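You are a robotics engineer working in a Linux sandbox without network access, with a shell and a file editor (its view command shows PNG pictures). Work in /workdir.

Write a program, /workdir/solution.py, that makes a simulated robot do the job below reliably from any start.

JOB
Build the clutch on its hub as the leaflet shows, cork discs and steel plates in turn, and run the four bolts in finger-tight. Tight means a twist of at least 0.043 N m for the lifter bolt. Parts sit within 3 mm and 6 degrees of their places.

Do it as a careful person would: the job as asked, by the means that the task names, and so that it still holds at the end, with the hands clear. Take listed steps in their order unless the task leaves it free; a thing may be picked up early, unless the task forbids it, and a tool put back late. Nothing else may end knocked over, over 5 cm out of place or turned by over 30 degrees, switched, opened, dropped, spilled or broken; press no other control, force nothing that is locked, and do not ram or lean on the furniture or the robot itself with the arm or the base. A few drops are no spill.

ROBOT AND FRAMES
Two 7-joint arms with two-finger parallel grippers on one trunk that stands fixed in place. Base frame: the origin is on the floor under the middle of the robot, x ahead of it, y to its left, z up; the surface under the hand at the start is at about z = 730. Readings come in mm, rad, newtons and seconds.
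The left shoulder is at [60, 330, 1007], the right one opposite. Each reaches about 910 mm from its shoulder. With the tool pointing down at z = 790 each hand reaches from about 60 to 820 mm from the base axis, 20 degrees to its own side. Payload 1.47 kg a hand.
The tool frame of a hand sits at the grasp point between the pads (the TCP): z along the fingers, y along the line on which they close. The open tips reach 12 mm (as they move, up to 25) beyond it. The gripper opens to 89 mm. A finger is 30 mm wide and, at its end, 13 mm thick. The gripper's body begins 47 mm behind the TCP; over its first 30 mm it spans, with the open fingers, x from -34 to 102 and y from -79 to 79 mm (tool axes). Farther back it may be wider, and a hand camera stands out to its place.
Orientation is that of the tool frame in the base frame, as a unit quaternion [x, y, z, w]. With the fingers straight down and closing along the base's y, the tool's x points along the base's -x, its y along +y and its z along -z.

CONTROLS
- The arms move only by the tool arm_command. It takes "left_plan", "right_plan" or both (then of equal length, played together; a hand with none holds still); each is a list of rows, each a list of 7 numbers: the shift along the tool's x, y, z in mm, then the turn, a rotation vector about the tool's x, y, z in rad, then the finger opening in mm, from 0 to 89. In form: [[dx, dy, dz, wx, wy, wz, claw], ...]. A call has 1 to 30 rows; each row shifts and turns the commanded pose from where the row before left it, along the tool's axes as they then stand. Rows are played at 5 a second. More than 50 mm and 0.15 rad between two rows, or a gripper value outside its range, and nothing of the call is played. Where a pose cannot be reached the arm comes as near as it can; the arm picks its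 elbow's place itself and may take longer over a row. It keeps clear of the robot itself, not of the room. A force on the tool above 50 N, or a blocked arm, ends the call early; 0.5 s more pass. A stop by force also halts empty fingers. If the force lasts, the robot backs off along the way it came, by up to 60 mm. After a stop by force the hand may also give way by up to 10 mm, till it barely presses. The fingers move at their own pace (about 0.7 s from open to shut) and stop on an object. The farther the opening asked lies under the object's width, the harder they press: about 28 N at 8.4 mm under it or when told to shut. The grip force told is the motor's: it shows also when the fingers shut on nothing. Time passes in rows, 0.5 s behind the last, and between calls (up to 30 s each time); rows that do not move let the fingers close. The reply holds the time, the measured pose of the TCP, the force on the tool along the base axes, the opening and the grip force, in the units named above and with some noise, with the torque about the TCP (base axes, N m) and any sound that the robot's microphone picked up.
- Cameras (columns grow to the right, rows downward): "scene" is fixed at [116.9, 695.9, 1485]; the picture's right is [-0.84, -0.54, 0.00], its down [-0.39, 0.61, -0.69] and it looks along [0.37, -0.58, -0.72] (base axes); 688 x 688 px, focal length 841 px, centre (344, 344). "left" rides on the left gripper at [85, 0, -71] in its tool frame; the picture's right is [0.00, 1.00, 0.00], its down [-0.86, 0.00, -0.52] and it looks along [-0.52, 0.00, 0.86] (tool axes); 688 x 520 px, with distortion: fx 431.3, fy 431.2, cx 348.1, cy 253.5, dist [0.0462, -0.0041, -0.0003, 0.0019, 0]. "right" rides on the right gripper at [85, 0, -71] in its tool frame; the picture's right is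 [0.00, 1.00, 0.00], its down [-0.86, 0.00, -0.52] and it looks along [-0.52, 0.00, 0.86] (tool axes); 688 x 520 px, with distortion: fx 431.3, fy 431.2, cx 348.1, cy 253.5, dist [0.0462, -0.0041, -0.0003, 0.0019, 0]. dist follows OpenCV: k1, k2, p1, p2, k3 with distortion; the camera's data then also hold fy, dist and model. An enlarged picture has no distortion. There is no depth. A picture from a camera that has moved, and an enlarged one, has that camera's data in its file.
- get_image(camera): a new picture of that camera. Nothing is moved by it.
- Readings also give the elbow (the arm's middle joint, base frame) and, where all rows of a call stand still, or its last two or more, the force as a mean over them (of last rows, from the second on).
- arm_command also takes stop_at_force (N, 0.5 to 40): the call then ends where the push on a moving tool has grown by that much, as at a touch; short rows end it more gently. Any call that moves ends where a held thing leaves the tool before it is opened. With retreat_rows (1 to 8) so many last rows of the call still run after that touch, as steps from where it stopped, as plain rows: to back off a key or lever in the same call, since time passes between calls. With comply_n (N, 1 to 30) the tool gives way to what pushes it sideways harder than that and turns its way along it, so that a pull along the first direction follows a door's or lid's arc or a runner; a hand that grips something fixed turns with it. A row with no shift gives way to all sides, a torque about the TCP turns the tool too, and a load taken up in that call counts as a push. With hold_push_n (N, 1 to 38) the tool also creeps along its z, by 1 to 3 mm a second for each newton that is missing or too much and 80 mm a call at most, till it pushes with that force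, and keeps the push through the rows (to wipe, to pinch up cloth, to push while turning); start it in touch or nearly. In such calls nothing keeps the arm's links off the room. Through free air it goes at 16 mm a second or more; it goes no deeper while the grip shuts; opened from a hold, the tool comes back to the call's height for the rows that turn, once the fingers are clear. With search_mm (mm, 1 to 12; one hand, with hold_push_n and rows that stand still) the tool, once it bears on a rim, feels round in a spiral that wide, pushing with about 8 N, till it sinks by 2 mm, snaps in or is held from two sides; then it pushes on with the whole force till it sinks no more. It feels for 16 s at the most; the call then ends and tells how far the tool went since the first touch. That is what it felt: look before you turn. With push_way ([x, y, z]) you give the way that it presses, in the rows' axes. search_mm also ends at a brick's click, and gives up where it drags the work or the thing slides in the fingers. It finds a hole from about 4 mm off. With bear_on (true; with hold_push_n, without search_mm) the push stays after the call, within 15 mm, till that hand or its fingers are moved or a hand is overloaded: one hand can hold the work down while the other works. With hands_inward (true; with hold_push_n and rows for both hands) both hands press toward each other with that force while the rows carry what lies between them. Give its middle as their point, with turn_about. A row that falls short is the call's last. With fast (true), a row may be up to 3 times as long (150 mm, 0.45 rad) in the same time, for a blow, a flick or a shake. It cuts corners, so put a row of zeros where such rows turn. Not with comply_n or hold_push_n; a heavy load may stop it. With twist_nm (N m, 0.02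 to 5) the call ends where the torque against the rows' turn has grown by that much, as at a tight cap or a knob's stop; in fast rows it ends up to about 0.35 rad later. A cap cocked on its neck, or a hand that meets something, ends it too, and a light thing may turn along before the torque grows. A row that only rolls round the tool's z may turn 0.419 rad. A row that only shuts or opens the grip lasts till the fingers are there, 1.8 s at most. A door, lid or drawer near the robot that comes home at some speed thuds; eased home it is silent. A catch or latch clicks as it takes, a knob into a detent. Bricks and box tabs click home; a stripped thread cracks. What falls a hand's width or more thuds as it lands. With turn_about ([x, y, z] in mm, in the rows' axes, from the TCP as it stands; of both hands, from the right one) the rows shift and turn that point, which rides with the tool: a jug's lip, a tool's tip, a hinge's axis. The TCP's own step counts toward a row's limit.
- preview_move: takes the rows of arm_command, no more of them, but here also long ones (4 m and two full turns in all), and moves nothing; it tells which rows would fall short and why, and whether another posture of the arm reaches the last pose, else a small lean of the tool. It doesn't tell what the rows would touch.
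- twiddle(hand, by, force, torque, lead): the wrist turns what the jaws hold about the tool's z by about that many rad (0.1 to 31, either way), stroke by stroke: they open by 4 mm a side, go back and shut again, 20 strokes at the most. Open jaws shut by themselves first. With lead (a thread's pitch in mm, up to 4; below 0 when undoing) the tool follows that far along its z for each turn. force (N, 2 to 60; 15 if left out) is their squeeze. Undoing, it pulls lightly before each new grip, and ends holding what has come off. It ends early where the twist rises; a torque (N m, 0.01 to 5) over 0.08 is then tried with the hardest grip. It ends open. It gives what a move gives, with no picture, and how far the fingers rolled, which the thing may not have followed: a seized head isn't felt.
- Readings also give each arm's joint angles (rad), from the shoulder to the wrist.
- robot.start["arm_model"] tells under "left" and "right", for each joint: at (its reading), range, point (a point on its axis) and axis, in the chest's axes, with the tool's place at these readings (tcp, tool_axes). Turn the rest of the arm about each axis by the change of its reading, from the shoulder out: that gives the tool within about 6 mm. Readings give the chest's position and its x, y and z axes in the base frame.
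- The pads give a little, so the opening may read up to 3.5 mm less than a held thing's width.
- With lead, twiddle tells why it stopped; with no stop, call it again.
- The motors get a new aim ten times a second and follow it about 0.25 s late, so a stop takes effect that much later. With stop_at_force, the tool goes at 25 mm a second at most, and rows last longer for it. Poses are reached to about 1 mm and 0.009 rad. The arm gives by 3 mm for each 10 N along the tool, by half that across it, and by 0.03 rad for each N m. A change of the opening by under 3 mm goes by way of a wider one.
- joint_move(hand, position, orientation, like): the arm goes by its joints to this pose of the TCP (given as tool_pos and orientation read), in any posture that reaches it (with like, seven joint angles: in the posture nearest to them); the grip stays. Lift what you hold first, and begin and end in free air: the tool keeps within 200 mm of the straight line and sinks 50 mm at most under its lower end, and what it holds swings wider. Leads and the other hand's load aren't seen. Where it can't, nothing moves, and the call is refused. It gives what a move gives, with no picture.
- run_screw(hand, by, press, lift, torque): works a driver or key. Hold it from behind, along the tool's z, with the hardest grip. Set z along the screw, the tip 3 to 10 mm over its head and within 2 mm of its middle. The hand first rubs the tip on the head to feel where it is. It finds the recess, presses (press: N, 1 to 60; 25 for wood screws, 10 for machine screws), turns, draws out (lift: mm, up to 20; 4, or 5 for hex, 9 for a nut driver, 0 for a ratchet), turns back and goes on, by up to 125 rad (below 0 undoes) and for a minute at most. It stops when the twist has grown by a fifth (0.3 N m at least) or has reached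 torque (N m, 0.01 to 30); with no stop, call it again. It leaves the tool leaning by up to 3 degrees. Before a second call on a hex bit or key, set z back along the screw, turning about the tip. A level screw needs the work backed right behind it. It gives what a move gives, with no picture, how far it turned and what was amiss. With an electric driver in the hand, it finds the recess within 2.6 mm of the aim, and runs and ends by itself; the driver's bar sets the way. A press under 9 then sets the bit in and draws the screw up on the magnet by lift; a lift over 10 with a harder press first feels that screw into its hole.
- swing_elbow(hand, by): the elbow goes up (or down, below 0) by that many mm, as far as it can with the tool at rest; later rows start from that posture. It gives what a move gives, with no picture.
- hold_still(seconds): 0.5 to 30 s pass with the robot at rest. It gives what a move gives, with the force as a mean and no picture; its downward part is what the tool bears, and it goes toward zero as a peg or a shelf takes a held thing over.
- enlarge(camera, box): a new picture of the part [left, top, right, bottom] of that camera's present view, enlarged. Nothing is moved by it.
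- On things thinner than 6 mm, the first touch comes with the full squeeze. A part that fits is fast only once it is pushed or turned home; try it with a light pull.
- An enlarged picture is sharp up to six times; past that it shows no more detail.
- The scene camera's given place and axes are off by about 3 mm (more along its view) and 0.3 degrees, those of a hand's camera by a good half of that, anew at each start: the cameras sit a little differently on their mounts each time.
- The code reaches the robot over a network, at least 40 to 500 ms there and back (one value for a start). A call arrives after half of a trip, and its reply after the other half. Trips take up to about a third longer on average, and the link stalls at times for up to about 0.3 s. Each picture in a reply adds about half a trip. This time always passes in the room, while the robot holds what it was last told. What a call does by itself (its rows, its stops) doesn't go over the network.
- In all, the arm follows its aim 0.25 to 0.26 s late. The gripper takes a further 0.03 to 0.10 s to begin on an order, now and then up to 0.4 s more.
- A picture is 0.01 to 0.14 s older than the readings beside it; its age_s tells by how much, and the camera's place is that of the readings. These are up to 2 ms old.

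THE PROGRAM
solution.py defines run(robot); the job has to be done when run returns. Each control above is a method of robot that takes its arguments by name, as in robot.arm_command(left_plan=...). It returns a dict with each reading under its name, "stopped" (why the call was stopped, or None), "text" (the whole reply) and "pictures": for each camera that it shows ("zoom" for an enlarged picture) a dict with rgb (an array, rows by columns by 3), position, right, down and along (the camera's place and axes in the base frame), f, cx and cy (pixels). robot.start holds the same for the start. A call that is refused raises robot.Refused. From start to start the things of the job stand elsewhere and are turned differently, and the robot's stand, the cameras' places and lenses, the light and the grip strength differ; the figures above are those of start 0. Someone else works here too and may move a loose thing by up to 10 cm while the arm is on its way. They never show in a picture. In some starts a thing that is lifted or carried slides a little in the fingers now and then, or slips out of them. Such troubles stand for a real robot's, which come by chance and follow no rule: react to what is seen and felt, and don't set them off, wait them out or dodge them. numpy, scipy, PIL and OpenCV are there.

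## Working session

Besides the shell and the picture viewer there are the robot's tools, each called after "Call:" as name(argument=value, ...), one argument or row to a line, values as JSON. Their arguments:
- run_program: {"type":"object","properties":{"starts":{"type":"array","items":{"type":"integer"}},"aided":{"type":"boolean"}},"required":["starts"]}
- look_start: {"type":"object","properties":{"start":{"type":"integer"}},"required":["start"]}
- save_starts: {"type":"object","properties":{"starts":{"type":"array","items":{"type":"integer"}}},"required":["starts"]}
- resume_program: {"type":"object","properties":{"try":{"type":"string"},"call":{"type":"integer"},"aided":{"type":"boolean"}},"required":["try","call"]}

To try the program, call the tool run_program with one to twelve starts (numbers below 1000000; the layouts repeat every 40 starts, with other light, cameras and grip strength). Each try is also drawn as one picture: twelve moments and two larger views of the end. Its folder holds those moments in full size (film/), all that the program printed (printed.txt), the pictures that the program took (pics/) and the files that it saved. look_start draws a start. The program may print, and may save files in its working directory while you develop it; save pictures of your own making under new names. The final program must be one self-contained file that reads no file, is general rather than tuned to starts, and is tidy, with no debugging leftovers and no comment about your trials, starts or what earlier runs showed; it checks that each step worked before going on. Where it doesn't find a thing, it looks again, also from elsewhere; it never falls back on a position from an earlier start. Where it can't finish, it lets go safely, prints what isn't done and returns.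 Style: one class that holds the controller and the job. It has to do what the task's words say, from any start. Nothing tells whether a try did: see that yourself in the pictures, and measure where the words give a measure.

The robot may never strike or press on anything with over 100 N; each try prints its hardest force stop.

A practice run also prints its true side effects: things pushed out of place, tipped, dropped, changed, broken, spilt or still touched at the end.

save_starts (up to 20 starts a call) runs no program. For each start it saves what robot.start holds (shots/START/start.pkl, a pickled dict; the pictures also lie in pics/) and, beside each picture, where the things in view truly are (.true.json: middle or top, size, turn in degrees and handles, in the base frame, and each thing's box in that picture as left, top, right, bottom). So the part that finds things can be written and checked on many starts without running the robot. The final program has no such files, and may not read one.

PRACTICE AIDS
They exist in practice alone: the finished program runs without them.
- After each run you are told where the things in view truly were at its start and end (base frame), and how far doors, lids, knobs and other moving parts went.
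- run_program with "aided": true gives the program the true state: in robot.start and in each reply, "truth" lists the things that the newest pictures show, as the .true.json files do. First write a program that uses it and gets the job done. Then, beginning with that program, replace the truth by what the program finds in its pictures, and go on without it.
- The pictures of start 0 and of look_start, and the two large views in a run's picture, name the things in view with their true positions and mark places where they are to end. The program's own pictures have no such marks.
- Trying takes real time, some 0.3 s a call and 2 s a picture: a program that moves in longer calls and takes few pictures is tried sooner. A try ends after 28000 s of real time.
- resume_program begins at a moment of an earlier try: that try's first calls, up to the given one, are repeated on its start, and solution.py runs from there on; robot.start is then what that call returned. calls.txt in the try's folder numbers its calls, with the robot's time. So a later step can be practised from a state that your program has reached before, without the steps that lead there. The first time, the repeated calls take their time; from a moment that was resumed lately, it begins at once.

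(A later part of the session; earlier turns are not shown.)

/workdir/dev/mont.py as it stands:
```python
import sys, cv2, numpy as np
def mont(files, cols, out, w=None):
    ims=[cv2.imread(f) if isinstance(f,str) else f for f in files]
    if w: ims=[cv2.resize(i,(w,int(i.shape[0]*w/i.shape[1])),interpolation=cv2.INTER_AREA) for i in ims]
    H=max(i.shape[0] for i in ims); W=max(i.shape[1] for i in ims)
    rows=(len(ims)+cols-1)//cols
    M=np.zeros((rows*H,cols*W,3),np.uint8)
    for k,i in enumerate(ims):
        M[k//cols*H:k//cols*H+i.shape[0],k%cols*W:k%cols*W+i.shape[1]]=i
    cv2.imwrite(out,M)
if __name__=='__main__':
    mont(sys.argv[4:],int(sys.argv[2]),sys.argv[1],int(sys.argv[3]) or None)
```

```bash
cd /workdir && cat > solution.py <<'E'
import numpy as np, pickle, time
from scipy.spatial.transform import Rotation as Rot
from PIL import Image
def run(robot):
    s=robot.start
    print(s.keys())
    print(s.get('arm_model'))
    print(s.get('truth'))
    print([a for a in dir(robot) if not a.startswith('_')])
    r=robot.enlarge(camera='scene',box=[0,0,310,310]); print(r['text'], r.keys(), {k:(v['rgb'].shape,{a:b for a,b in v.items() if a!='rgb'}) for k,v in r['pictures'].items()})
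    r=robot.arm_command(left_plan=[[0,20,0,0,0,0,89]]*2); print(r['text'], r['pictures'].keys())
    # look at leaflet with right hand
    R=Rot.from_euler('y',-25,degrees=True)*Rot.from_quat([0,1,0,0])
    r=robot.joint_move(hand='right',position=[560,20,1000],orientation=list(R.as_quat())); print(r['text'])
    r=robot.get_image(camera='right'); print(r['text'])
    for b in ([150,60,350,260],[340,60,540,260],[150,240,350,440],[340,240,540,440]):
        r=robot.enlarge(camera='right',box=b); print(r['text'], {k:(v['rgb'].shape,{a:b for a,b in v.items() if a!='rgb'}) for k,v in r['pictures'].items()})
E
```

```text
(no output)
```

Call:
run_program(
  starts=[0],
  aided=true,
)

```text
start 0: the program ran to its end; ended at 4 s after 8 calls; force stops 0; side effects: none; picture: runs/003_start0/film.png
truly, at the start (base frame, mm): cork clutch disc middle [474.0, 383.0, 744.0], turned 106.0 degrees; steel clutch plate middle [481.0, -411.0, 741.0], turned -176.0 degrees; cork clutch disc middle [396.0, 196.0, 744.0], turned 178.0 degrees; steel clutch plate middle [370.0, -107.0, 738.0], turned -40.0 degrees; cork clutch disc middle [597.0, 355.0, 741.0], turned -44.0 degrees; steel clutch plate middle [563.0, -309.0, 741.0], turned -100.0 degrees; cork clutch disc middle [503.0, 240.0, 744.0], turned -172.0 degrees; gold pressure plate middle [418.0, -262.0, 749.0], turned 74.0 degrees; blue coil spring middle [515.0, -84.0, 741.0], turned -16.0 degrees; blue coil spring middle [641.0, -110.0, 747.0], turned 123.0 degrees; blue coil spring middle [672.0, 117.0, 741.0], turned -106.0 degrees; blue coil spring middle [618.0, 57.0, 747.0], turned -165.0 degrees; star plate middle [493.0, 38.0, 743.0], turned 93.0 degrees; lifter bolt middle [718.0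, -96.0, 741.0], turned 109.0 degrees; lifter bolt middle [332.0, 49.0, 741.0], turned 38.0 degrees; lifter bolt middle [709.0, -281.0, 741.0], turned 83.0 degrees
truly, at the end (base frame, mm): cork clutch disc middle [474.0, 383.0, 744.0], turned 106.0 degrees; steel clutch plate middle [481.0, -411.0, 741.0], turned -176.0 degrees; cork clutch disc middle [396.0, 196.0, 744.0], turned 178.0 degrees; steel clutch plate middle [370.0, -107.0, 738.0], turned -40.0 degrees; cork clutch disc middle [597.0, 355.0, 741.0], turned -44.0 degrees; steel clutch plate middle [563.0, -309.0, 741.0], turned -100.0 degrees; cork clutch disc middle [503.0, 240.0, 744.0], turned -172.0 degrees; gold pressure plate middle [418.0, -262.0, 749.0], turned 74.0 degrees; blue coil spring middle [515.0, -84.0, 741.0], turned -16.0 degrees; blue coil spring middle [641.0, -110.0, 747.0], turned 123.0 degrees; blue coil spring middle [672.0, 117.0, 741.0], turned -106.0 degrees; blue coil spring middle [618.0, 57.0, 747.0], turned -165.0 degrees; star plate middle [493.0, 38.0, 743.0], turned 93.0 degrees; lifter bolt middle [718.0, -96.0, 741.0], turned 109.0 degrees; lifter bolt middle [332.0, 49.0, 741.0], turned 38.0 degrees; lifter bolt middle [709.0, -281.0, 741.0], turned 83.0 degrees
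3, -0.216, 2.224, -0.098, 1.372, -2.869]
left_elbow: [-10.6, 376.7, 1291.5]
right_tool_pos: [433.9, -159.8, 1013.9]
right_orientation: [0.0, 1.0, 0.0, 0.0]
right_force: [0.2, -0.2, 0.3]
right_torque: [-0.03, -0.02, 0.05]
right_opening: 88.7
right_finger_force: 0.1
right_joint angles: [0.942, -0.251, -0.468, 2.136, -0.119, 1.234, -2.613]
right_elbow: [63.6, -364.6, 1305.6]
left joints allow a turn about the tool's z of: [1.396, -6.283]
chest position: [1.0, 0.2, 1007.4]
chest axes: [[1.0, 0.0, 0.0], [0.0, 1.0, 0.0], [0.0, 0.0, 1.0]] dict_keys([])
t: 3.2
left_tool_pos: [401.6, 268.3, 1054.1]
left_orientation: [0.001, 1.0, 0.0, 0.0]
left_force: [-0.2, 0.7, 0.3]
left_torque: [0.0, 0.04, 0.02]
left_opening: 89.0
left_finger_force: 0.1
left_joint angles: [0.45, -0.461, -0.216, 2.222, -0.098, 1.374, -2.868]
left_elbow: [-10.6, 376.7, 1291.5]
right_tool_pos: [560.5, 19.9, 1000.6]
right_orientation: [-0.001, 0.977, 0.0, 0.215]
right_force: [1.0, 0.6, -0.3]
right_torque: [0.0, 0.03, -0.03]
right_opening: 88.7
right_finger_force: 0.0
right_joint angles: [0.991, 0.227, -0.335, 1.805, -0.272, 0.794, -2.309]
right_elbow: [137.2, -242.6, 1282.8]
chest position: [1.0, 0.2, 1007.4]
chest axes: [[1.0, 0.0, 0.0], [0.0, 1.0, 0.0], [0.0, 0.0, 1.0]]
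taken
2.60 times; it has an f, cx and cy of its own {'zoom': ((516, 688, 3), {'position': array([ 453.5,   19.2, 1029.9]), 'right': array([-1.7e-03,  1.0e+00,  3.0e-04]), 'down': array([5.575e-01, 7.000e-04, 8.302e-01]), 'along': array([ 0.8302,  0.0016, -0.5575]), 'f': 1122.4, 'cx': 597.4, 'cy': 498.9, 'age_s': 0.02})}
2.60 times; it has an f, cx and cy of its own {'zoom': ((516, 688, 3), {'position': array([ 453.4,   19.2, 1029.9]), 'right': array([-1.8e-03,  1.0e+00,  3.0e-04]), 'down': array([5.575e-01, 8.000e-04, 8.302e-01]), 'along': array([ 0.8302,  0.0016, -0.5575]), 'f': 1122.4, 'cx': 107.7, 'cy': 498.9, 'age_s': 0.027})}
2.60 times; it has an f, cx and cy of its own {'zoom': ((516, 688, 3), {'position': array([ 453.4,   19.2, 1029.8]), 'right': array([-1.8e-03,  1.0e+00,  2.0e-04]), 'down': array([0.5576, 0.0009, 0.8302]), 'along': array([ 0.8302,  0.0016, -0.5576]), 'f': 1120.5, 'cx': 597.0, 'cy': 35.0, 'age_s': 0.034})}
2.60 times; it has an f, cx and cy of its own {'zoom': ((516, 688, 3), {'position': array([ 453.4,   19.2, 1029.8]), 'right': array([-1.8e-03,  1.0e+00,  1.0e-04]), 'down': array([0.5576, 0.0009, 0.8301]), 'along': array([ 0.8301,  0.0016, -0.5576]), 'f': 1120.5, 'cx': 108.1, 'cy': 35.0, 'age_s': 0.03})}
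```

```bash
cd /workdir && ls -R runs/003_start0; cat runs/003_start0/calls.txt; head -c 6000 runs/003_start0/printed.txt
```

```text
runs/003_start0:
calls.txt
film
film.png
pics
printed.txt
solution.py

runs/003_start0/film:
00_0s.png
01_0s.png
02_0s.png
03_0s.png
04_0s.png
05_0s.png
06_4s.png
07_4s.png
08_4s.png
09_4s.png
10_4s.png
11_4s.png

runs/003_start0/pics:
000_left.json
000_left.png
000_right.json
000_right.png
000_scene.json
000_scene.png
001_zoom.json
001_zoom.png
004_right.json
004_right.png
005_zoom.json
005_zoom.png
006_zoom.json
006_zoom.png
007_zoom.json
007_zoom.png
008_zoom.json
008_zoom.png
1 0.1 s enlarge
2 1.1 s arm_command
3 3.2 s joint_move
4 3.3 s get_image
5 3.4 s enlarge
6 3.6 s enlarge
7 3.7 s enlarge
8 3.8 s enlarge
dict_keys(['stopped', 'text', 't', 'left_tool_pos', 'left_orientation', 'left_force', 'left_torque', 'left_opening', 'left_finger_force', 'left_joint angles', 'left_elbow', 'right_tool_pos', 'right_orientation', 'right_force', 'right_torque', 'right_opening', 'right_finger_force', 'right_joint angles', 'right_elbow', 'chest position', 'chest axes', 'truth', 'pictures', 'arm_model'])
{'left': {'at': [0.48276, -0.41696, -0.15586, 2.1869, -0.06423, 1.36781, -2.78869], 'range': [[-3.05433, 3.05433], [-2.02458, 2.05949], [-3.05433, 3.05433], [-0.05236, 3.15905], [-3.05433, 3.05433], [-1.65806, 3.10669], [-3.05433, 3.05433]], 'point': [[60.0, 330.0, 0.0], [60.0, 330.0, 0.0], [-45.1, 385.1, 267.9], [0.7, 370.3, 288.9], [331.8, 253.6, 295.5], [331.8, 253.6, 295.5], [403.1, 227.3, 198.5]], 'axis': [[0.0, 0.0, -1.0], [0.4642, 0.8857, 0.0], [0.3587, -0.188, -0.9143], [0.3328, 0.9409, -0.0629], [-0.9191, 0.3386, 0.2018], [0.3457, 0.9384, 0.0], [0.0001, -0.0001, 1.0]], 'slides': [False, False, False, False, False, False, False], 'tcp': [403.1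, 227.4, 48.7], 'tool_axes': [[-1.0, 0.0, 0.0001], [0.0, 1.0, 0.0001], [-0.0001, 0.0001, -1.0]]}, 'right': {'at': [0.943, -0.25185, -0.46688, 2.13628, -0.11921, 1.2336, -2.61311], 'range': [[-3.05433, 3.05433], [-2.02458, 2.05949], [-3.05433, 3.05433], [-0.05236, 3.15905], [-3.05433, 3.05433], [-1.65806, 3.10669], [-3.05433, 3.05433]], 'point': [[60.0, -330.0, 0.0], [60.0, -330.0, 0.0], [17.1, -389.1, 283.8], [62.9, -366.2, 295.4], [368.6, -198.4, 254.7], [368.6, -198.4, 254.7], [434.3, -160.1, 157.7]], 'axis': [[0.0, 0.0, 1.0], [-0.8094, 0.5873, 0.0], [-0.1464, -0.2017, 0.9684], [-0.4667, 0.8773, 0.1122], [0.8149, 0.4758, -0.331], [-0.5043, 0.8635, 0.0], [-0.0001, -0.0001, -1.0]], 'slides': [False, False, False, False, False, False, False], 'tcp': [434.2, -160.1, 7.9], 'tool_axes': [[-1.0, 0.0, 0.0001], [0.0, 1.0, -0.0001], [-0.0001, -0.0001, -1.0]]}}
[{'name': 'cork clutch disc', 'centre': [474.0, 383.0, 744.0], 'size': [114.0, 114.0, 3.0], 'yaw': 106.0, 'tilt': 0, 'foot_top_z': [743.0, 746.0]}, {'name': 'steel clutch plate', 'centre': [481.0, -411.0, 741.0], 'size': [102.0, 102.0, 2.0], 'yaw': -176.0, 'tilt': 12, 'foot_top_z': [729.0, 753.0]}, {'name': 'cork clutch disc', 'centre': [396.0, 196.0, 744.0], 'size': [114.0, 114.0, 3.0], 'yaw': 178.0, 'tilt': 0, 'foot_top_z': [743.0, 746.0]}, {'name': 'steel clutch plate', 'centre': [370.0, -107.0, 738.0], 'size': [102.0, 102.0, 2.0], 'yaw': -40.0, 'tilt': 2, 'foot_top_z': [735.0, 740.0]}, {'name': 'cork clutch disc', 'centre': [597.0, 355.0, 741.0], 'size': [114.0, 114.0, 3.0], 'yaw': -44.0, 'tilt': 9, 'foot_top_z': [726.0, 755.0]}, {'name': 'steel clutch plate', 'centre': [563.0, -309.0, 741.0], 'size': [102.0, 102.0, 2.0], 'yaw': -100.0, 'tilt': 6, 'foot_top_z': [734.0, 749.0]}, {'name': 'cork clutch disc', 'centre': [503.0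, 240.0, 744.0], 'size': [114.0, 114.0, 3.0], 'yaw': -172.0, 'tilt': 0, 'foot_top_z': [743.0, 746.0]}, {'name': 'gold pressure plate', 'centre': [418.0, -262.0, 749.0], 'size': [106.0, 106.0, 13.0], 'yaw': 74.0, 'tilt': 8, 'foot_top_z': [733.0, 764.0]}, {'name': 'blue coil spring', 'centre': [515.0, -84.0, 741.0], 'size': [16.0, 16.0, 22.0], 'yaw': -16.0, 'tilt': 0, 'foot_top_z': [730.0, 752.0]}, {'name': 'blue coil spring', 'centre': [641.0, -110.0, 747.0], 'size': [16.0, 16.0, 22.0], 'yaw': 123.0, 'tilt': 0, 'foot_top_z': [736.0, 758.0]}, {'name': 'blue coil spring', 'centre': [672.0, 117.0, 741.0], 'size': [16.0, 16.0, 22.0], 'yaw': -106.0, 'tilt': 0, 'foot_top_z': [730.0, 752.0]}, {'name': 'blue coil spring', 'centre': [618.0, 57.0, 747.0], 'size': [16.0, 16.0, 22.0], 'yaw': -165.0, 'tilt': 0, 'foot_top_z': [736.0, 758.0]}, {'name': 'star plate', 'centre': [493.0, 38.0, 743.0], 'size': [47.0, 47.0, 8.0], 'yaw': 93.0, 'tilt': 24, 'foot_top_z': [730.0, 756.0]}, {'name': 'lifter bolt', 'centre': [718.0, -96.0, 741.0], 'size': [14.0, 14.0, 21.0], 'yaw': 109.0, 'tilt': 0, 'foot_top_z': [730.0, 751.0]}, {'name': 'lifter bolt', 'centre': [332.0, 49.0, 741.0], 'size': [14.0, 14.0, 21.0], 'yaw': 38.0, 'tilt': 0, 'foot_top_z': [730.0, 751.0]}, {'name': 'lifter bolt', 'centre': [709.0, -281.0, 741.0], 'size': [14.0, 14.0, 21.0], 'yaw': 83.0, 'tilt': 0, 'foot_top_z': [730.0, 751.0]}]
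['Refused', 'start']
2.22 times; it has an f, cx and cy of its own dict_keys(['stopped', 'text', '2.22 times; it has an f, cx and cy of its own', 'truth', 'pictures']) {'zoom': ((688, 688, 3), {'position': array([ 116.9,  695.9, 1485. ]), 'right': array([-0.8425, -0.5388,  0.    ]), 'down': array([-0.3885,  0.6075, -0.6929]), 'along': array([ 0.3733, -0.5837, -0.7211]), 'f': 1866.2, 'cx': 763.5, 'cy': 763.5, 'age_s': 0.042})}
t: 1.1
left_tool_pos: [401.3, 268.7, 1053.6]
left_orientation: [0.001, 1.0, -0.001, 0.0]
left_force: [-0.5, -0.8, 0.0]
left_torque: [0.02, 0.01, -0.02]
left_opening: 89.0
left_finger_force: 0.1
left_joint angles: [0.45, -0.463, -0.216, 2.224, -0.098, 1.372, -2.869]
left_elbow: [-10.6, 376.7, 1291.5]
right_tool_pos: [433.9, -159.8, 1013.9]
right_orientation: [0.0, 1.0, 0.0, 0.0]
right_force: [0.2, -0.2, 0.3]
right_torque: [-0.03, -0.02, 0.05]
right_opening: 88.7
right_finger_force: 0.1
right_joint angles: [0.942, -0.251, -0.468, 2.136, -0.119, 1.234, -2.613]
right_elbow: [63.6, -364.6, 1305.6]
left joints allow a turn about the tool's z of: [1.396, -6.283]
chest position: [1.0, 0.2, 1007.4]
chest axes: [[1.0, 0.0, 0.0], [0.0, 1.0, 0.0], [0.0, 0.0, 1.0]] dict_keys([])
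t: 3.2
left_tool_pos: [401.6, 268.3, 1054.1]
left_orientation: [0.001, 1.0, 0.0, 0.0]
left_force: [-0.2, 0.7, 0.3]
left_torque: [0.0, 0.04, 0.02]
left_opening: 89.0
left_finger_force: 0.1
left_joint angles: [0.45, -0.461, -0.216, 2.222, -0.098, 1.374, -2.868]
left_elbow: [-10.6, 376.7, 1291.5]
right_tool_pos: [560.5, 19.9, 1000.6]
right_orientation: [-0.001, 0.977, 0.0, 0.215]
right_force: [1.0, 0.6, -0.3]
right_torque: [0.0, 0.03, -0.03]
right_opening: 88.7
right_finger_force: 0.0
right_joint angles: [0.991, 0.227, -0.335, 1.805, -0.272,
```

View /workdir/runs/003_start0/film.png

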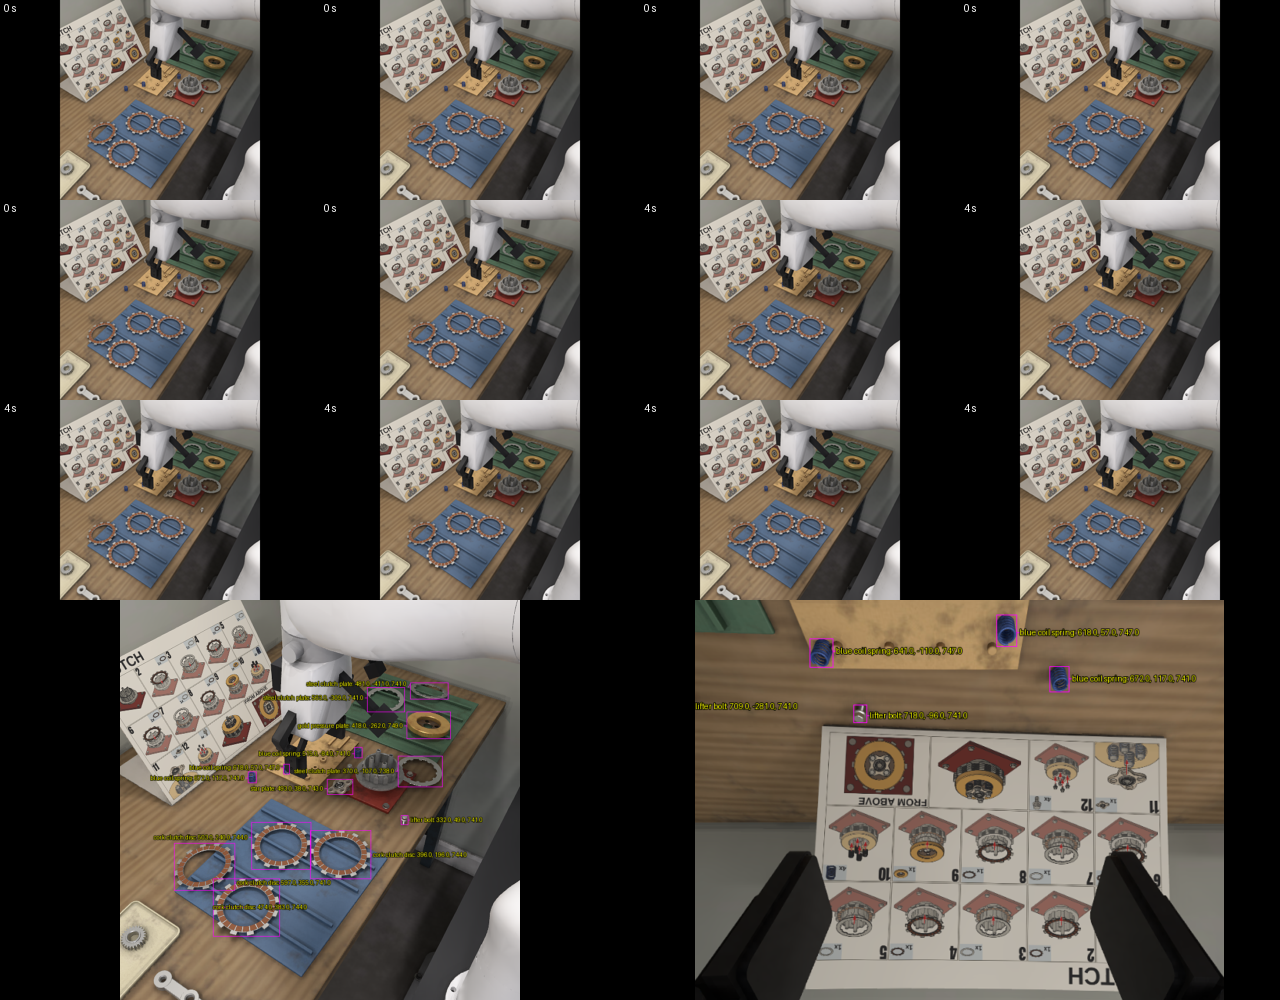

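```bash
cd /workdir && cat > solution.py <<'E'
import numpy as np, pickle, time
from scipy.spatial.transform import Rotation as Rot
from PIL import Image
def run(robot):
    robot.joint_move(hand='left',position=[400,400,1050],orientation=[0,1,0,0])
    R=Rot.from_euler('y',-25,degrees=True)*Rot.from_quat([0,1,0,0])
    r=robot.joint_move(hand='right',position=[560,20,1060],orientation=list(R.as_quat()))
    r=robot.get_image(camera='right')
    r=robot.joint_move(hand='right',position=[560,20,1000],orientation=list(R.as_quat()))
    for b in ([505,170,625,260],[420,170,540,260],[300,170,440,275],[165,165,305,270],[150,265,270,355],[240,265,360,355],[330,265,450,355],[420,265,540,355],[320,365,440,455],[420,365,540,455]):
        r=robot.enlarge(camera='right',box=b)
    r=robot.joint_move(hand='right',position=[440,-10,880],orientation=[0,1,0,0])
    r=robot.get_image(camera='right')
    r=robot.enlarge(camera='right',box=[200,50,500,275])
    R=Rot.from_euler('y',31,degrees=True)*Rot.from_quat([0,1,0,0])
    r=robot.joint_move(hand='right',position=[465,-10,880],orientation=list(R.as_quat())); print(r['text'])
    r=robot.get_image(camera='right')
    r=robot.enlarge(camera='right',box=[200,140,500,365])
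E
```

```text
(no output)
```

Call:
run_program(
  starts=[0],
  aided=true,
)

```text
start 0: the program ran to its end; ended at 11 s after 20 calls; force stops 0; side effects: none; picture: runs/004_start0/film.png
truly, at the start (base frame, mm): cork clutch disc middle [474.0, 383.0, 744.0], turned 106.0 degrees; steel clutch plate middle [481.0, -411.0, 741.0], turned -176.0 degrees; cork clutch disc middle [396.0, 196.0, 744.0], turned 178.0 degrees; steel clutch plate middle [370.0, -107.0, 738.0], turned -40.0 degrees; cork clutch disc middle [597.0, 355.0, 741.0], turned -44.0 degrees; steel clutch plate middle [563.0, -309.0, 741.0], turned -100.0 degrees; cork clutch disc middle [503.0, 240.0, 744.0], turned -172.0 degrees; gold pressure plate middle [418.0, -262.0, 749.0], turned 74.0 degrees; blue coil spring middle [515.0, -84.0, 741.0], turned -16.0 degrees; blue coil spring middle [641.0, -110.0, 747.0], turned 123.0 degrees; blue coil spring middle [672.0, 117.0, 741.0], turned -106.0 degrees; blue coil spring middle [618.0, 57.0, 747.0], turned -165.0 degrees; star plate middle [493.0, 38.0, 743.0], turned 93.0 degrees; lifter bolt middle [718.0, -96.0, 741.0], turned 109.0 degrees; lifter bolt middle [332.0, 49.0, 741.0], turned 38.0 degrees; lifter bolt middle [709.0, -281.0, 741.0], turned 83.0 degrees
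truly, at the end (base frame, mm): cork clutch disc middle [474.0, 383.0, 744.0], turned 106.0 degrees; cork clutch disc middle [396.0, 196.0, 744.0], turned 178.0 degrees; steel clutch plate middle [370.0, -107.0, 738.0], turned -40.0 degrees; cork clutch disc middle [597.0, 355.0, 741.0], turned -44.0 degrees; cork clutch disc middle [503.0, 240.0, 744.0], turned -172.0 degrees; blue coil spring middle [515.0, -84.0, 741.0], turned -16.0 degrees; blue coil spring middle [641.0, -110.0, 747.0], turned 123.0 degrees; blue coil spring middle [672.0, 117.0, 741.0], turned -106.0 degrees; blue coil spring middle [618.0, 57.0, 747.0], turned -165.0 degrees; star plate middle [493.0, 38.0, 743.0], turned 93.0 degrees; lifter bolt middle [718.0, -96.0, 741.0], turned 109.0 degrees; lifter bolt middle [332.0, 49.0, 741.0], turned 38.0 degrees; lifter bolt middle [504.0, -25.0, 741.0], turned 7.0 degrees; peg board middle [600.0, -25.0, 737.0], turned -90.0 degrees; ribbed drain board middle [490.0, -293.0, 736.0], turned -90.0 degrees; ribbed drain board middle [463.0, 287.0, 736.0], turned -92.0 degrees
t: 10.4
left_tool_pos: [400.2, 400.1, 1050.6]
left_orientation: [0.001, 1.0, 0.0, 0.0]
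left_force: [-0.6, -1.0, 0.7]
left_torque: [0.0, 0.0, -0.01]
left_opening: 89.0
left_finger_force: 0.2
left_joint angles: [0.749, -0.644, -0.709, 2.213, -0.403, 1.456, -2.943]
left_elbow: [-21.6, 452.7, 1264.5]
right_tool_pos: [465.3, -9.7, 880.7]
right_orientation: [-0.002, 0.964, 0.002, -0.267]
right_force: [0.2, -0.6, -1.1]
right_torque: [0.02, 0.01, 0.0]
right_opening: 88.7
right_finger_force: 0.0
right_joint angles: [0.115, 0.7, 0.599, 1.433, -0.042, 1.539, -2.457]
right_elbow: [278.0, -275.8, 1198.6]
chest position: [1.1, 0.2, 1007.4]
chest axes: [[1.0, 0.0, 0.0], [0.0, 1.0, 0.0], [0.0, 0.0, 1.0]]
```

```bash
cd /workdir && ls runs/004_start0/pics/*.png; python3 - <<'E'
import sys,glob,cv2; sys.path.insert(0,'dev')
from mont import mont
f=sorted(glob.glob('runs/004_start0/pics/*zoom.png'))
mont([cv2.imread(x)[::-1,::-1] for x in f[:6]],3,'view/m1.png')
mont([cv2.imread(x)[::-1,::-1] for x in f[6:10]]+[cv2.imread(glob.glob('runs/004_start0/pics/003_right.png')[0])[::-1,::-1]],3,'view/m2.png')
g=sorted(glob.glob('runs/004_start0/pics/*.png'))
mont(g[-4:],2,'view/m3.png')
E
```

```text
runs/004_start0/pics/000_left.png
runs/004_start0/pics/000_right.png
runs/004_start0/pics/000_scene.png
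runs/004_start0/pics/003_right.png
runs/004_start0/pics/006_zoom.png
runs/004_start0/pics/007_zoom.png
runs/004_start0/pics/008_zoom.png
runs/004_start0/pics/009_zoom.png
runs/004_start0/pics/010_zoom.png
runs/004_start0/pics/011_zoom.png
runs/004_start0/pics/012_zoom.png
runs/004_start0/pics/013_zoom.png
runs/004_start0/pics/014_zoom.png
runs/004_start0/pics/015_zoom.png
runs/004_start0/pics/017_right.png
runs/004_start0/pics/018_zoom.png
runs/004_start0/pics/020_right.png
runs/004_start0/pics/021_zoom.png
```

View /workdir/view/m1.png

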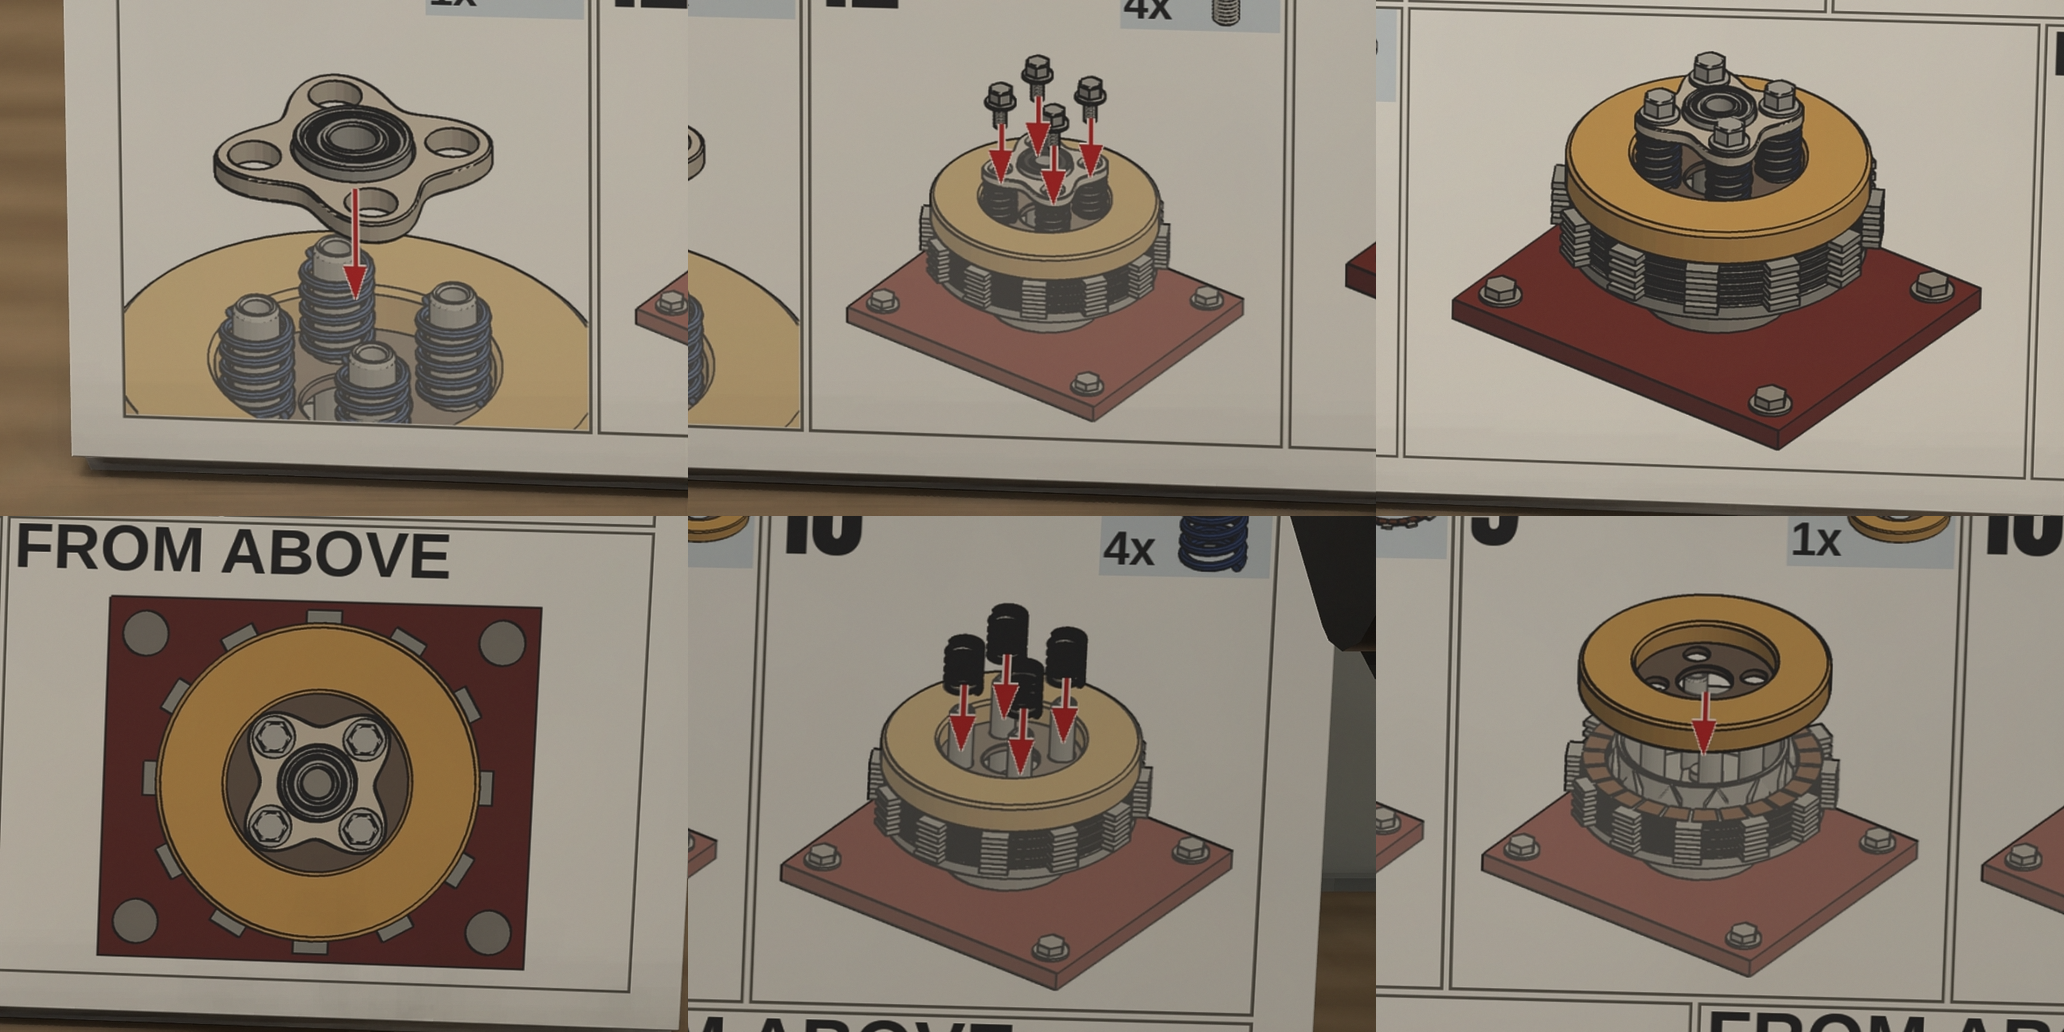

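View /workdir/view/m2.png

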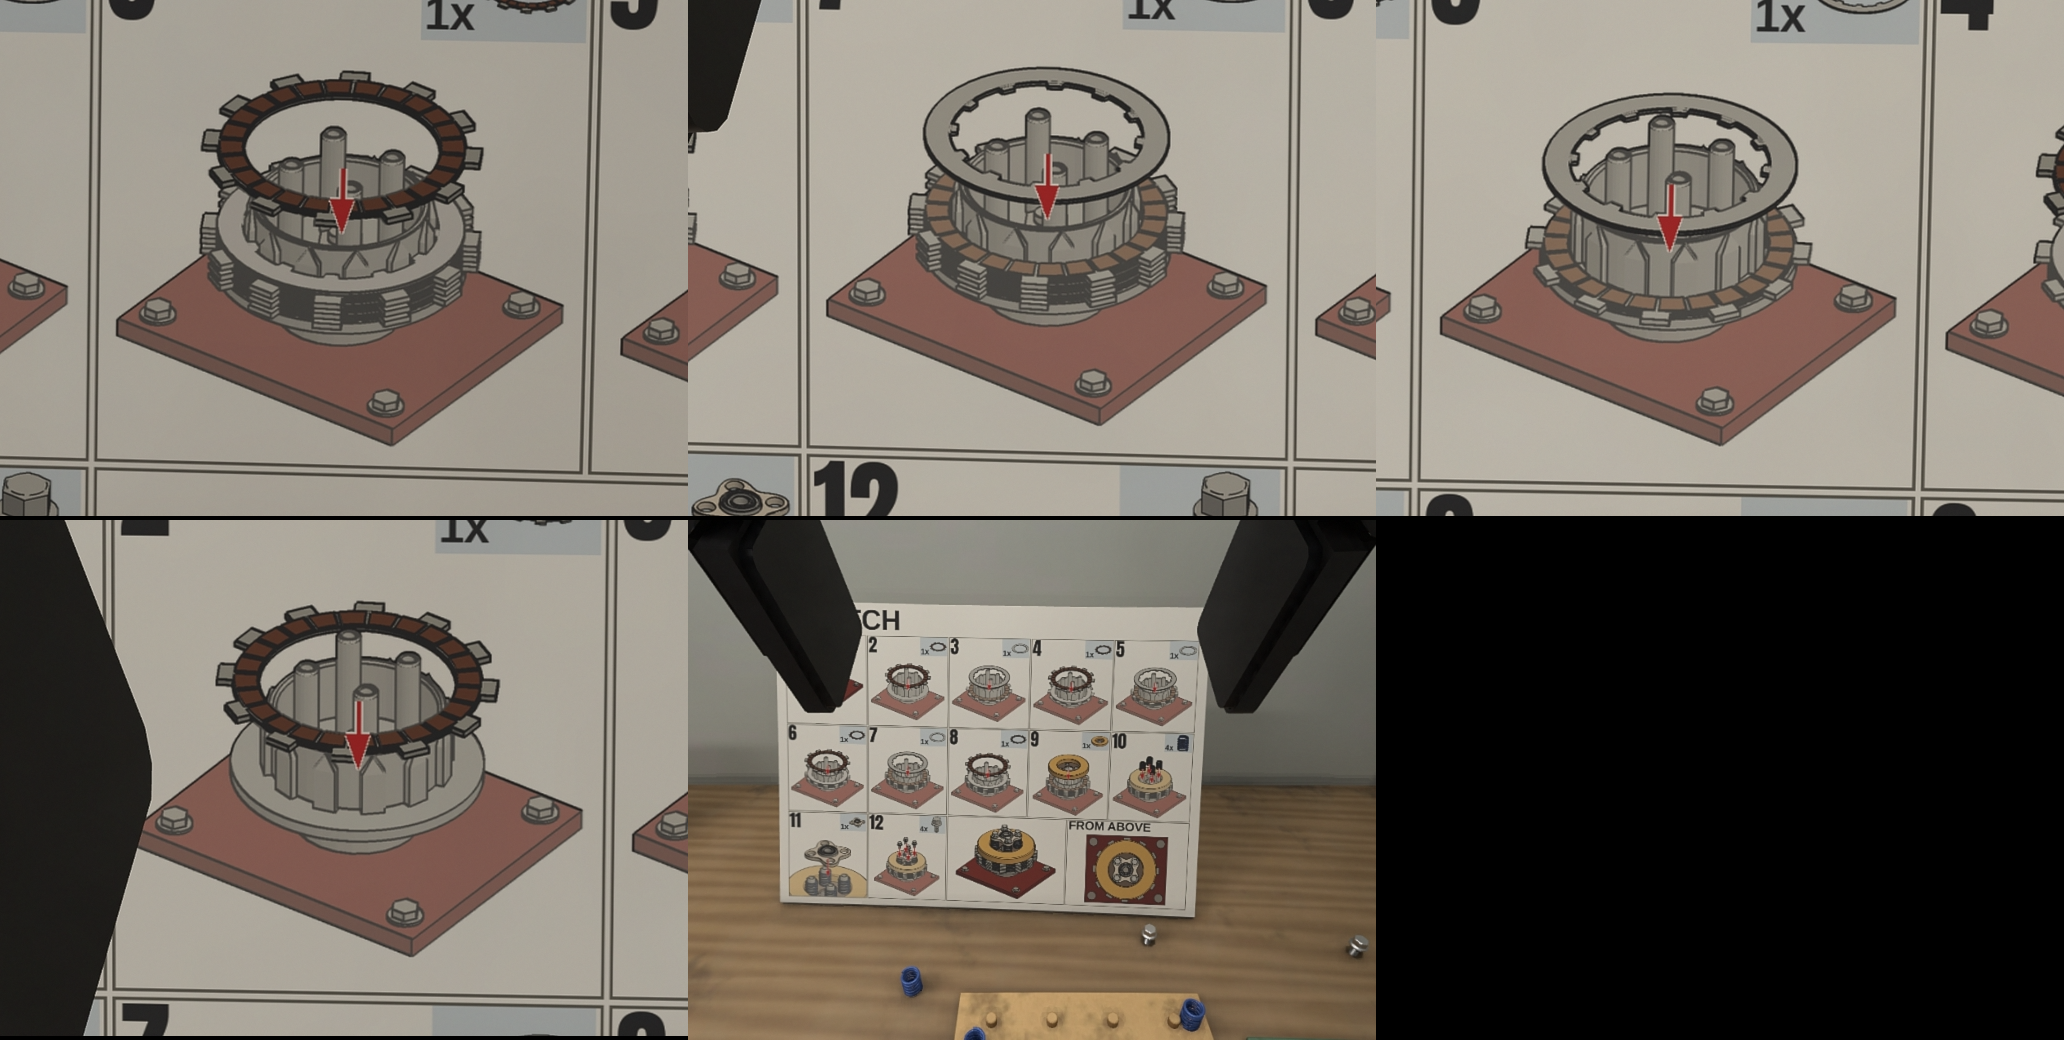

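View /workdir/view/m3.png

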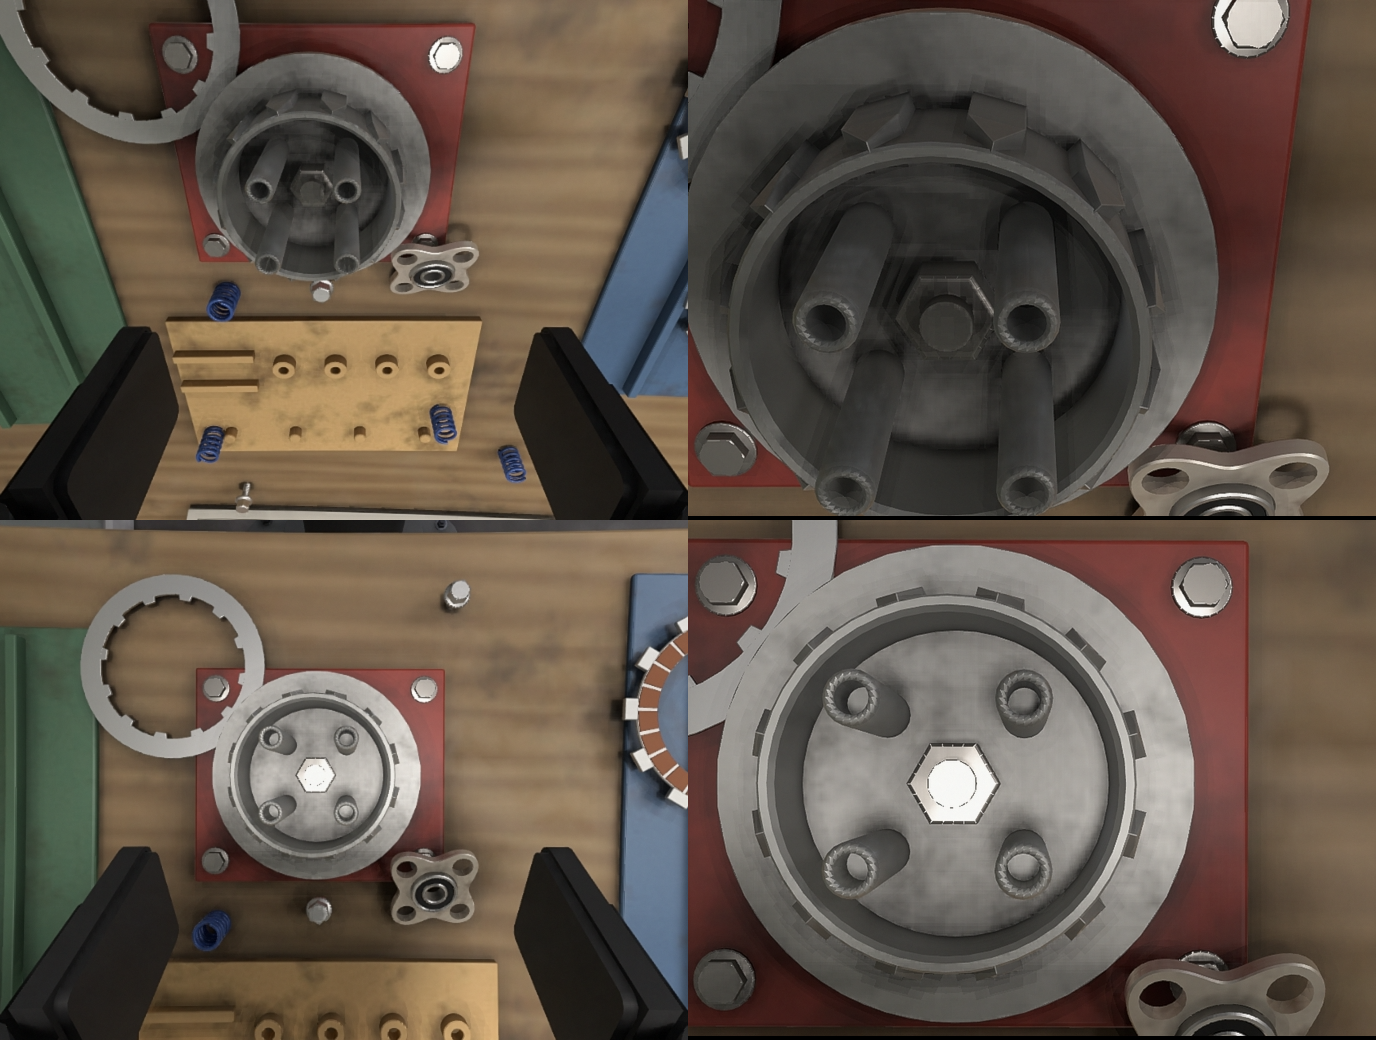

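```bash
cd /workdir && python3 - <<'E'
import pickle,numpy as np
from scipy.spatial.transform import Rotation as Rot
np.set_printoptions(precision=3,suppress=True,linewidth=200)
for s in range(0,40,3):
    d=pickle.load(open(f'shots/{s}/start.pkl','rb'))
    for h in ['left','right']:
        p=np.array(d[h+'_tool_pos']);R=Rot.from_quat(d[h+'_orientation']).as_matrix();c=d['pictures'][h]
        print(s,h,p,np.array(d[h+'_orientation']),R.T@(c['position']-p),R.T@c['along'],c['f'],c['fy'],c['cx'],c['cy'],c['dist'][:2],c['rgb'].shape[:2],d['chest position'])
    print('   scene',d['pictures']['scene']['position'],d['pictures']['scene']['f'])
E
python3 dev/mont.py view/m1.png 3 0 shots/{20,27,22,8,35,26}/pics/000_right.png
```

```text
0 left [ 403.4  228.3 1055.3] [0.001 1.    0.    0.   ] [ 86.997  -1.574 -69.9  ] [-0.516  0.     0.857] 431.3 431.2 348.1 253.5 [ 0.046 -0.004] (520, 688) [1.0, 0.2, 1007.4]
0 right [ 433.8 -159.7 1013.9] [0. 1. 0. 0.] [ 83.9  -1.4 -73.3] [-0.516 -0.     0.857] 431.3 431.2 348.1 253.5 [ 0.046 -0.004] (520, 688) [1.0, 0.2, 1007.4]
   scene [ 116.9  695.9 1485. ] 840.9
3 left [ 446.2  122.4 1048.8] [0. 1. 0. 0.] [ 84.9  -2.  -70.3] [-0.516 -0.001  0.856] 431.3 431.2 348.1 253.5 [ 0.046 -0.004] (520, 688) [0.3, 0.3, 1007.1]
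3 right [ 389.9 -250.1 1095.8] [0. 1. 0. 0.] [ 85.9  -1.3 -71.6] [-0.517  0.     0.856] 431.3 431.2 348.1 253.5 [ 0.046 -0.004] (520, 688) [0.3, 0.3, 1007.1]
   scene [ -64.9  723.7 1281.8] 779.2
6 left [ 446.1  128.7 1043.9] [0.001 1.    0.    0.   ] [ 87.103   1.626 -68.9  ] [-0.517  0.001  0.856] 431.3 431.2 348.1 253.5 [ 0.046 -0.004] (520, 688) [-0.2, 0.2, 1007.7]
6 right [ 401.3 -229.6 1071.1] [0. 1. 0. 0.] [ 83.6  -0.4 -71.9] [-0.516  0.     0.856] 431.3 431.2 348.1 253.5 [ 0.046 -0.004] (520, 688) [-0.2, 0.2, 1007.7]
   scene [ 162.4  878.8 1166.5] 872.7
9 left [ 357.2  160.9 1092.3] [-0.001  1.     0.     0.   ] [ 84.598   1.269 -69.7  ] [-0.517 -0.     0.856] 431.3 431.2 348.1 253.5 [ 0.046 -0.004] (520, 688) [0.3, -0.4, 1006.8]
9 right [ 469.2 -240.4 1006.1] [0. 1. 0. 0.] [ 84.6   0.7 -72.3] [-0.517  0.001  0.856] 431.3 431.2 348.1 253.5 [ 0.046 -0.004] (520, 688) [0.3, -0.4, 1006.8]
   scene [   5.9  804.  1279.8] 830.0
12 left [ 359.5  154.3 1106.3] [0.001 1.    0.    0.   ] [ 85.503   1.429 -67.9  ] [-0.517  0.003  0.856] 431.3 431.2 348.1 253.5 [ 0.046 -0.004] (520, 688) [0.1, 0.2, 1008.3]
12 right [ 423.8 -188.8 1021.9] [ 0.     1.     0.    -0.001] [ 86.842   0.7   -70.926] [-0.519 -0.001  0.855] 431.3 431.2 348.1 253.5 [ 0.046 -0.004] (520, 688) [0.1, 0.2, 1008.3]
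   scene [ 197.3  -60.9 1873.6] 688.0
15 left [ 376.5  107.6 1082.3] [-0.001  1.     0.     0.001] [ 84.864   0.97  -67.37 ] [-0.516 -0.002  0.857] 431.3 431.2 348.1 253.5 [ 0.046 -0.004] (520, 688) [-0.3, 0.2, 1006.9]
15 right [ 413.8 -208.2 1059.1] [0.001 1.    0.    0.   ] [ 85.301   0.529 -72.2  ] [-0.517  0.001  0.856] 431.3 431.2 348.1 253.5 [ 0.046 -0.004] (520, 688) [-0.3, 0.2, 1006.9]
   scene [ -14.   798.  1253.7] 922.2
18 left [ 452.6  100.6 1035.7] [0.001 1.    0.    0.001] [ 85.661  -0.171 -69.271] [-0.515  0.003  0.857] 431.3 431.2 348.1 253.5 [ 0.046 -0.004] (520, 688) [-0.6, 0.2, 1008.1]
18 right [ 439.1 -311.9 1020.8] [0. 1. 0. 0.] [ 85.9  -1.3 -71.5] [-0.519  0.001  0.855] 431.3 431.2 348.1 253.5 [ 0.046 -0.004] (520, 688) [-0.6, 0.2, 1008.1]
   scene [ -48.7  654.6 1402. ] 945.1
21 left [ 429.8  169.6 1025.5] [0. 1. 0. 0.] [ 83.5   0.  -71.2] [-0.518  0.001  0.856] 431.3 431.2 348.1 253.5 [ 0.046 -0.004] (520, 688) [-0.4, -0.1, 1006.9]
21 right [ 397.7 -233.7 1095.9] [0.    1.    0.001 0.   ] [ 83.7    -1.757 -71.704] [-0.518 -0.     0.855] 431.3 431.2 348.1 253.5 [ 0.046 -0.004] (520, 688) [-0.4, -0.1, 1006.9]
   scene [ 405.5 -315.1 1816.7] 656.3
24 left [ 432.5  163.3 1059. ] [0. 1. 0. 0.] [ 84.3  -1.9 -69.9] [-0.517  0.001  0.856] 431.3 431.2 348.1 253.5 [ 0.046 -0.004] (520, 688) [-0.1, 0.4, 1006.6]
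24 right [ 438.  -148.  1011.5] [0.001 1.    0.    0.001] [ 84.252  -1.669 -72.369] [-0.514  0.002  0.858] 431.3 431.2 348.1 253.5 [ 0.046 -0.004] (520, 688) [-0.1, 0.4, 1006.6]
   scene [  65.7  837.9 1208.1] 859.0
27 left [ 432.7  167.9 1013. ] [0. 1. 0. 0.] [ 85.8  -0.3 -69.2] [-0.517  0.001  0.856] 431.3 431.2 348.1 253.5 [ 0.046 -0.004] (520, 688) [-0.4, 0.2, 1007.7]
27 right [ 363.5 -146.5 1108.4] [0. 1. 0. 0.] [ 85.    0.6 -70.2] [-0.518  0.001  0.856] 431.3 431.2 348.1 253.5 [ 0.046 -0.004] (520, 688) [-0.4, 0.2, 1007.7]
   scene [ 409.2 -201.6 1869.8] 628.2
30 left [ 446.5  121.8 1020.8] [ 0.     1.     0.001 -0.001] [ 86.138   2.438 -68.923] [-0.52  -0.002  0.854] 431.3 431.2 348.1 253.5 [ 0.046 -0.004] (520, 688) [-0.7, 0.3, 1007.2]
30 right [ 406.3 -221.9 1039.5] [ 0.     1.     0.    -0.001] [ 85.242   0.6   -71.03 ] [-0.52  -0.001  0.854] 431.3 431.2 348.1 253.5 [ 0.046 -0.004] (520, 688) [-0.7, 0.3, 1007.2]
   scene [ -30.8  753.9 1204.8] 826.3
33 left [ 389.7   34.3 1063.4] [0.    1.    0.001 0.001] [ 85.463  -2.463 -68.776] [-0.516 -0.     0.857] 431.3 431.2 348.1 253.5 [ 0.046 -0.004] (520, 688) [-0.8, 0.7, 1006.6]
33 right [ 391.  -248.4 1060.3] [0.    1.    0.    0.001] [ 84.457   0.    -71.769] [-0.518  0.     0.855] 431.3 431.2 348.1 253.5 [ 0.046 -0.004] (520, 688) [-0.8, 0.7, 1006.6]
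   scene [-150.6  -99.3 2205.8] 945.1
36 left [ 457.2   72.2 1047.5] [0. 1. 0. 0.] [ 85.4   0.5 -68.7] [-0.518  0.002  0.856] 431.3 431.2 348.1 253.5 [ 0.046 -0.004] (520, 688) [0.4, 0.1, 1007.2]
36 right [ 458.4 -275.4 1022.4] [-0.001  1.     0.     0.   ] [ 85.601  -0.429 -71.2  ] [-0.517 -0.001  0.856] 431.3 431.2 348.1 253.5 [ 0.046 -0.004] (520, 688) [0.4, 0.1, 1007.2]
   scene [ -27.3 1031.7 1594.7] 945.1
39 left [ 430.4  170.8 1016.4] [-0.001  1.     0.001  0.   ] [ 84.     -0.093 -69.6  ] [-0.517 -0.002  0.856] 431.3 431.2 348.1 253.5 [ 0.046 -0.004] (520, 688) [-0.1, 0.6, 1006.6]
39 right [ 436.6 -156.3 1070.5] [0.    1.    0.    0.001] [ 85.355   0.    -72.571] [-0.516  0.001  0.857] 431.3 431.2 348.1 253.5 [ 0.046 -0.004] (520, 688) [-0.1, 0.6, 1006.6]
   scene [ 140.   734.4 1459. ] 884.9
```

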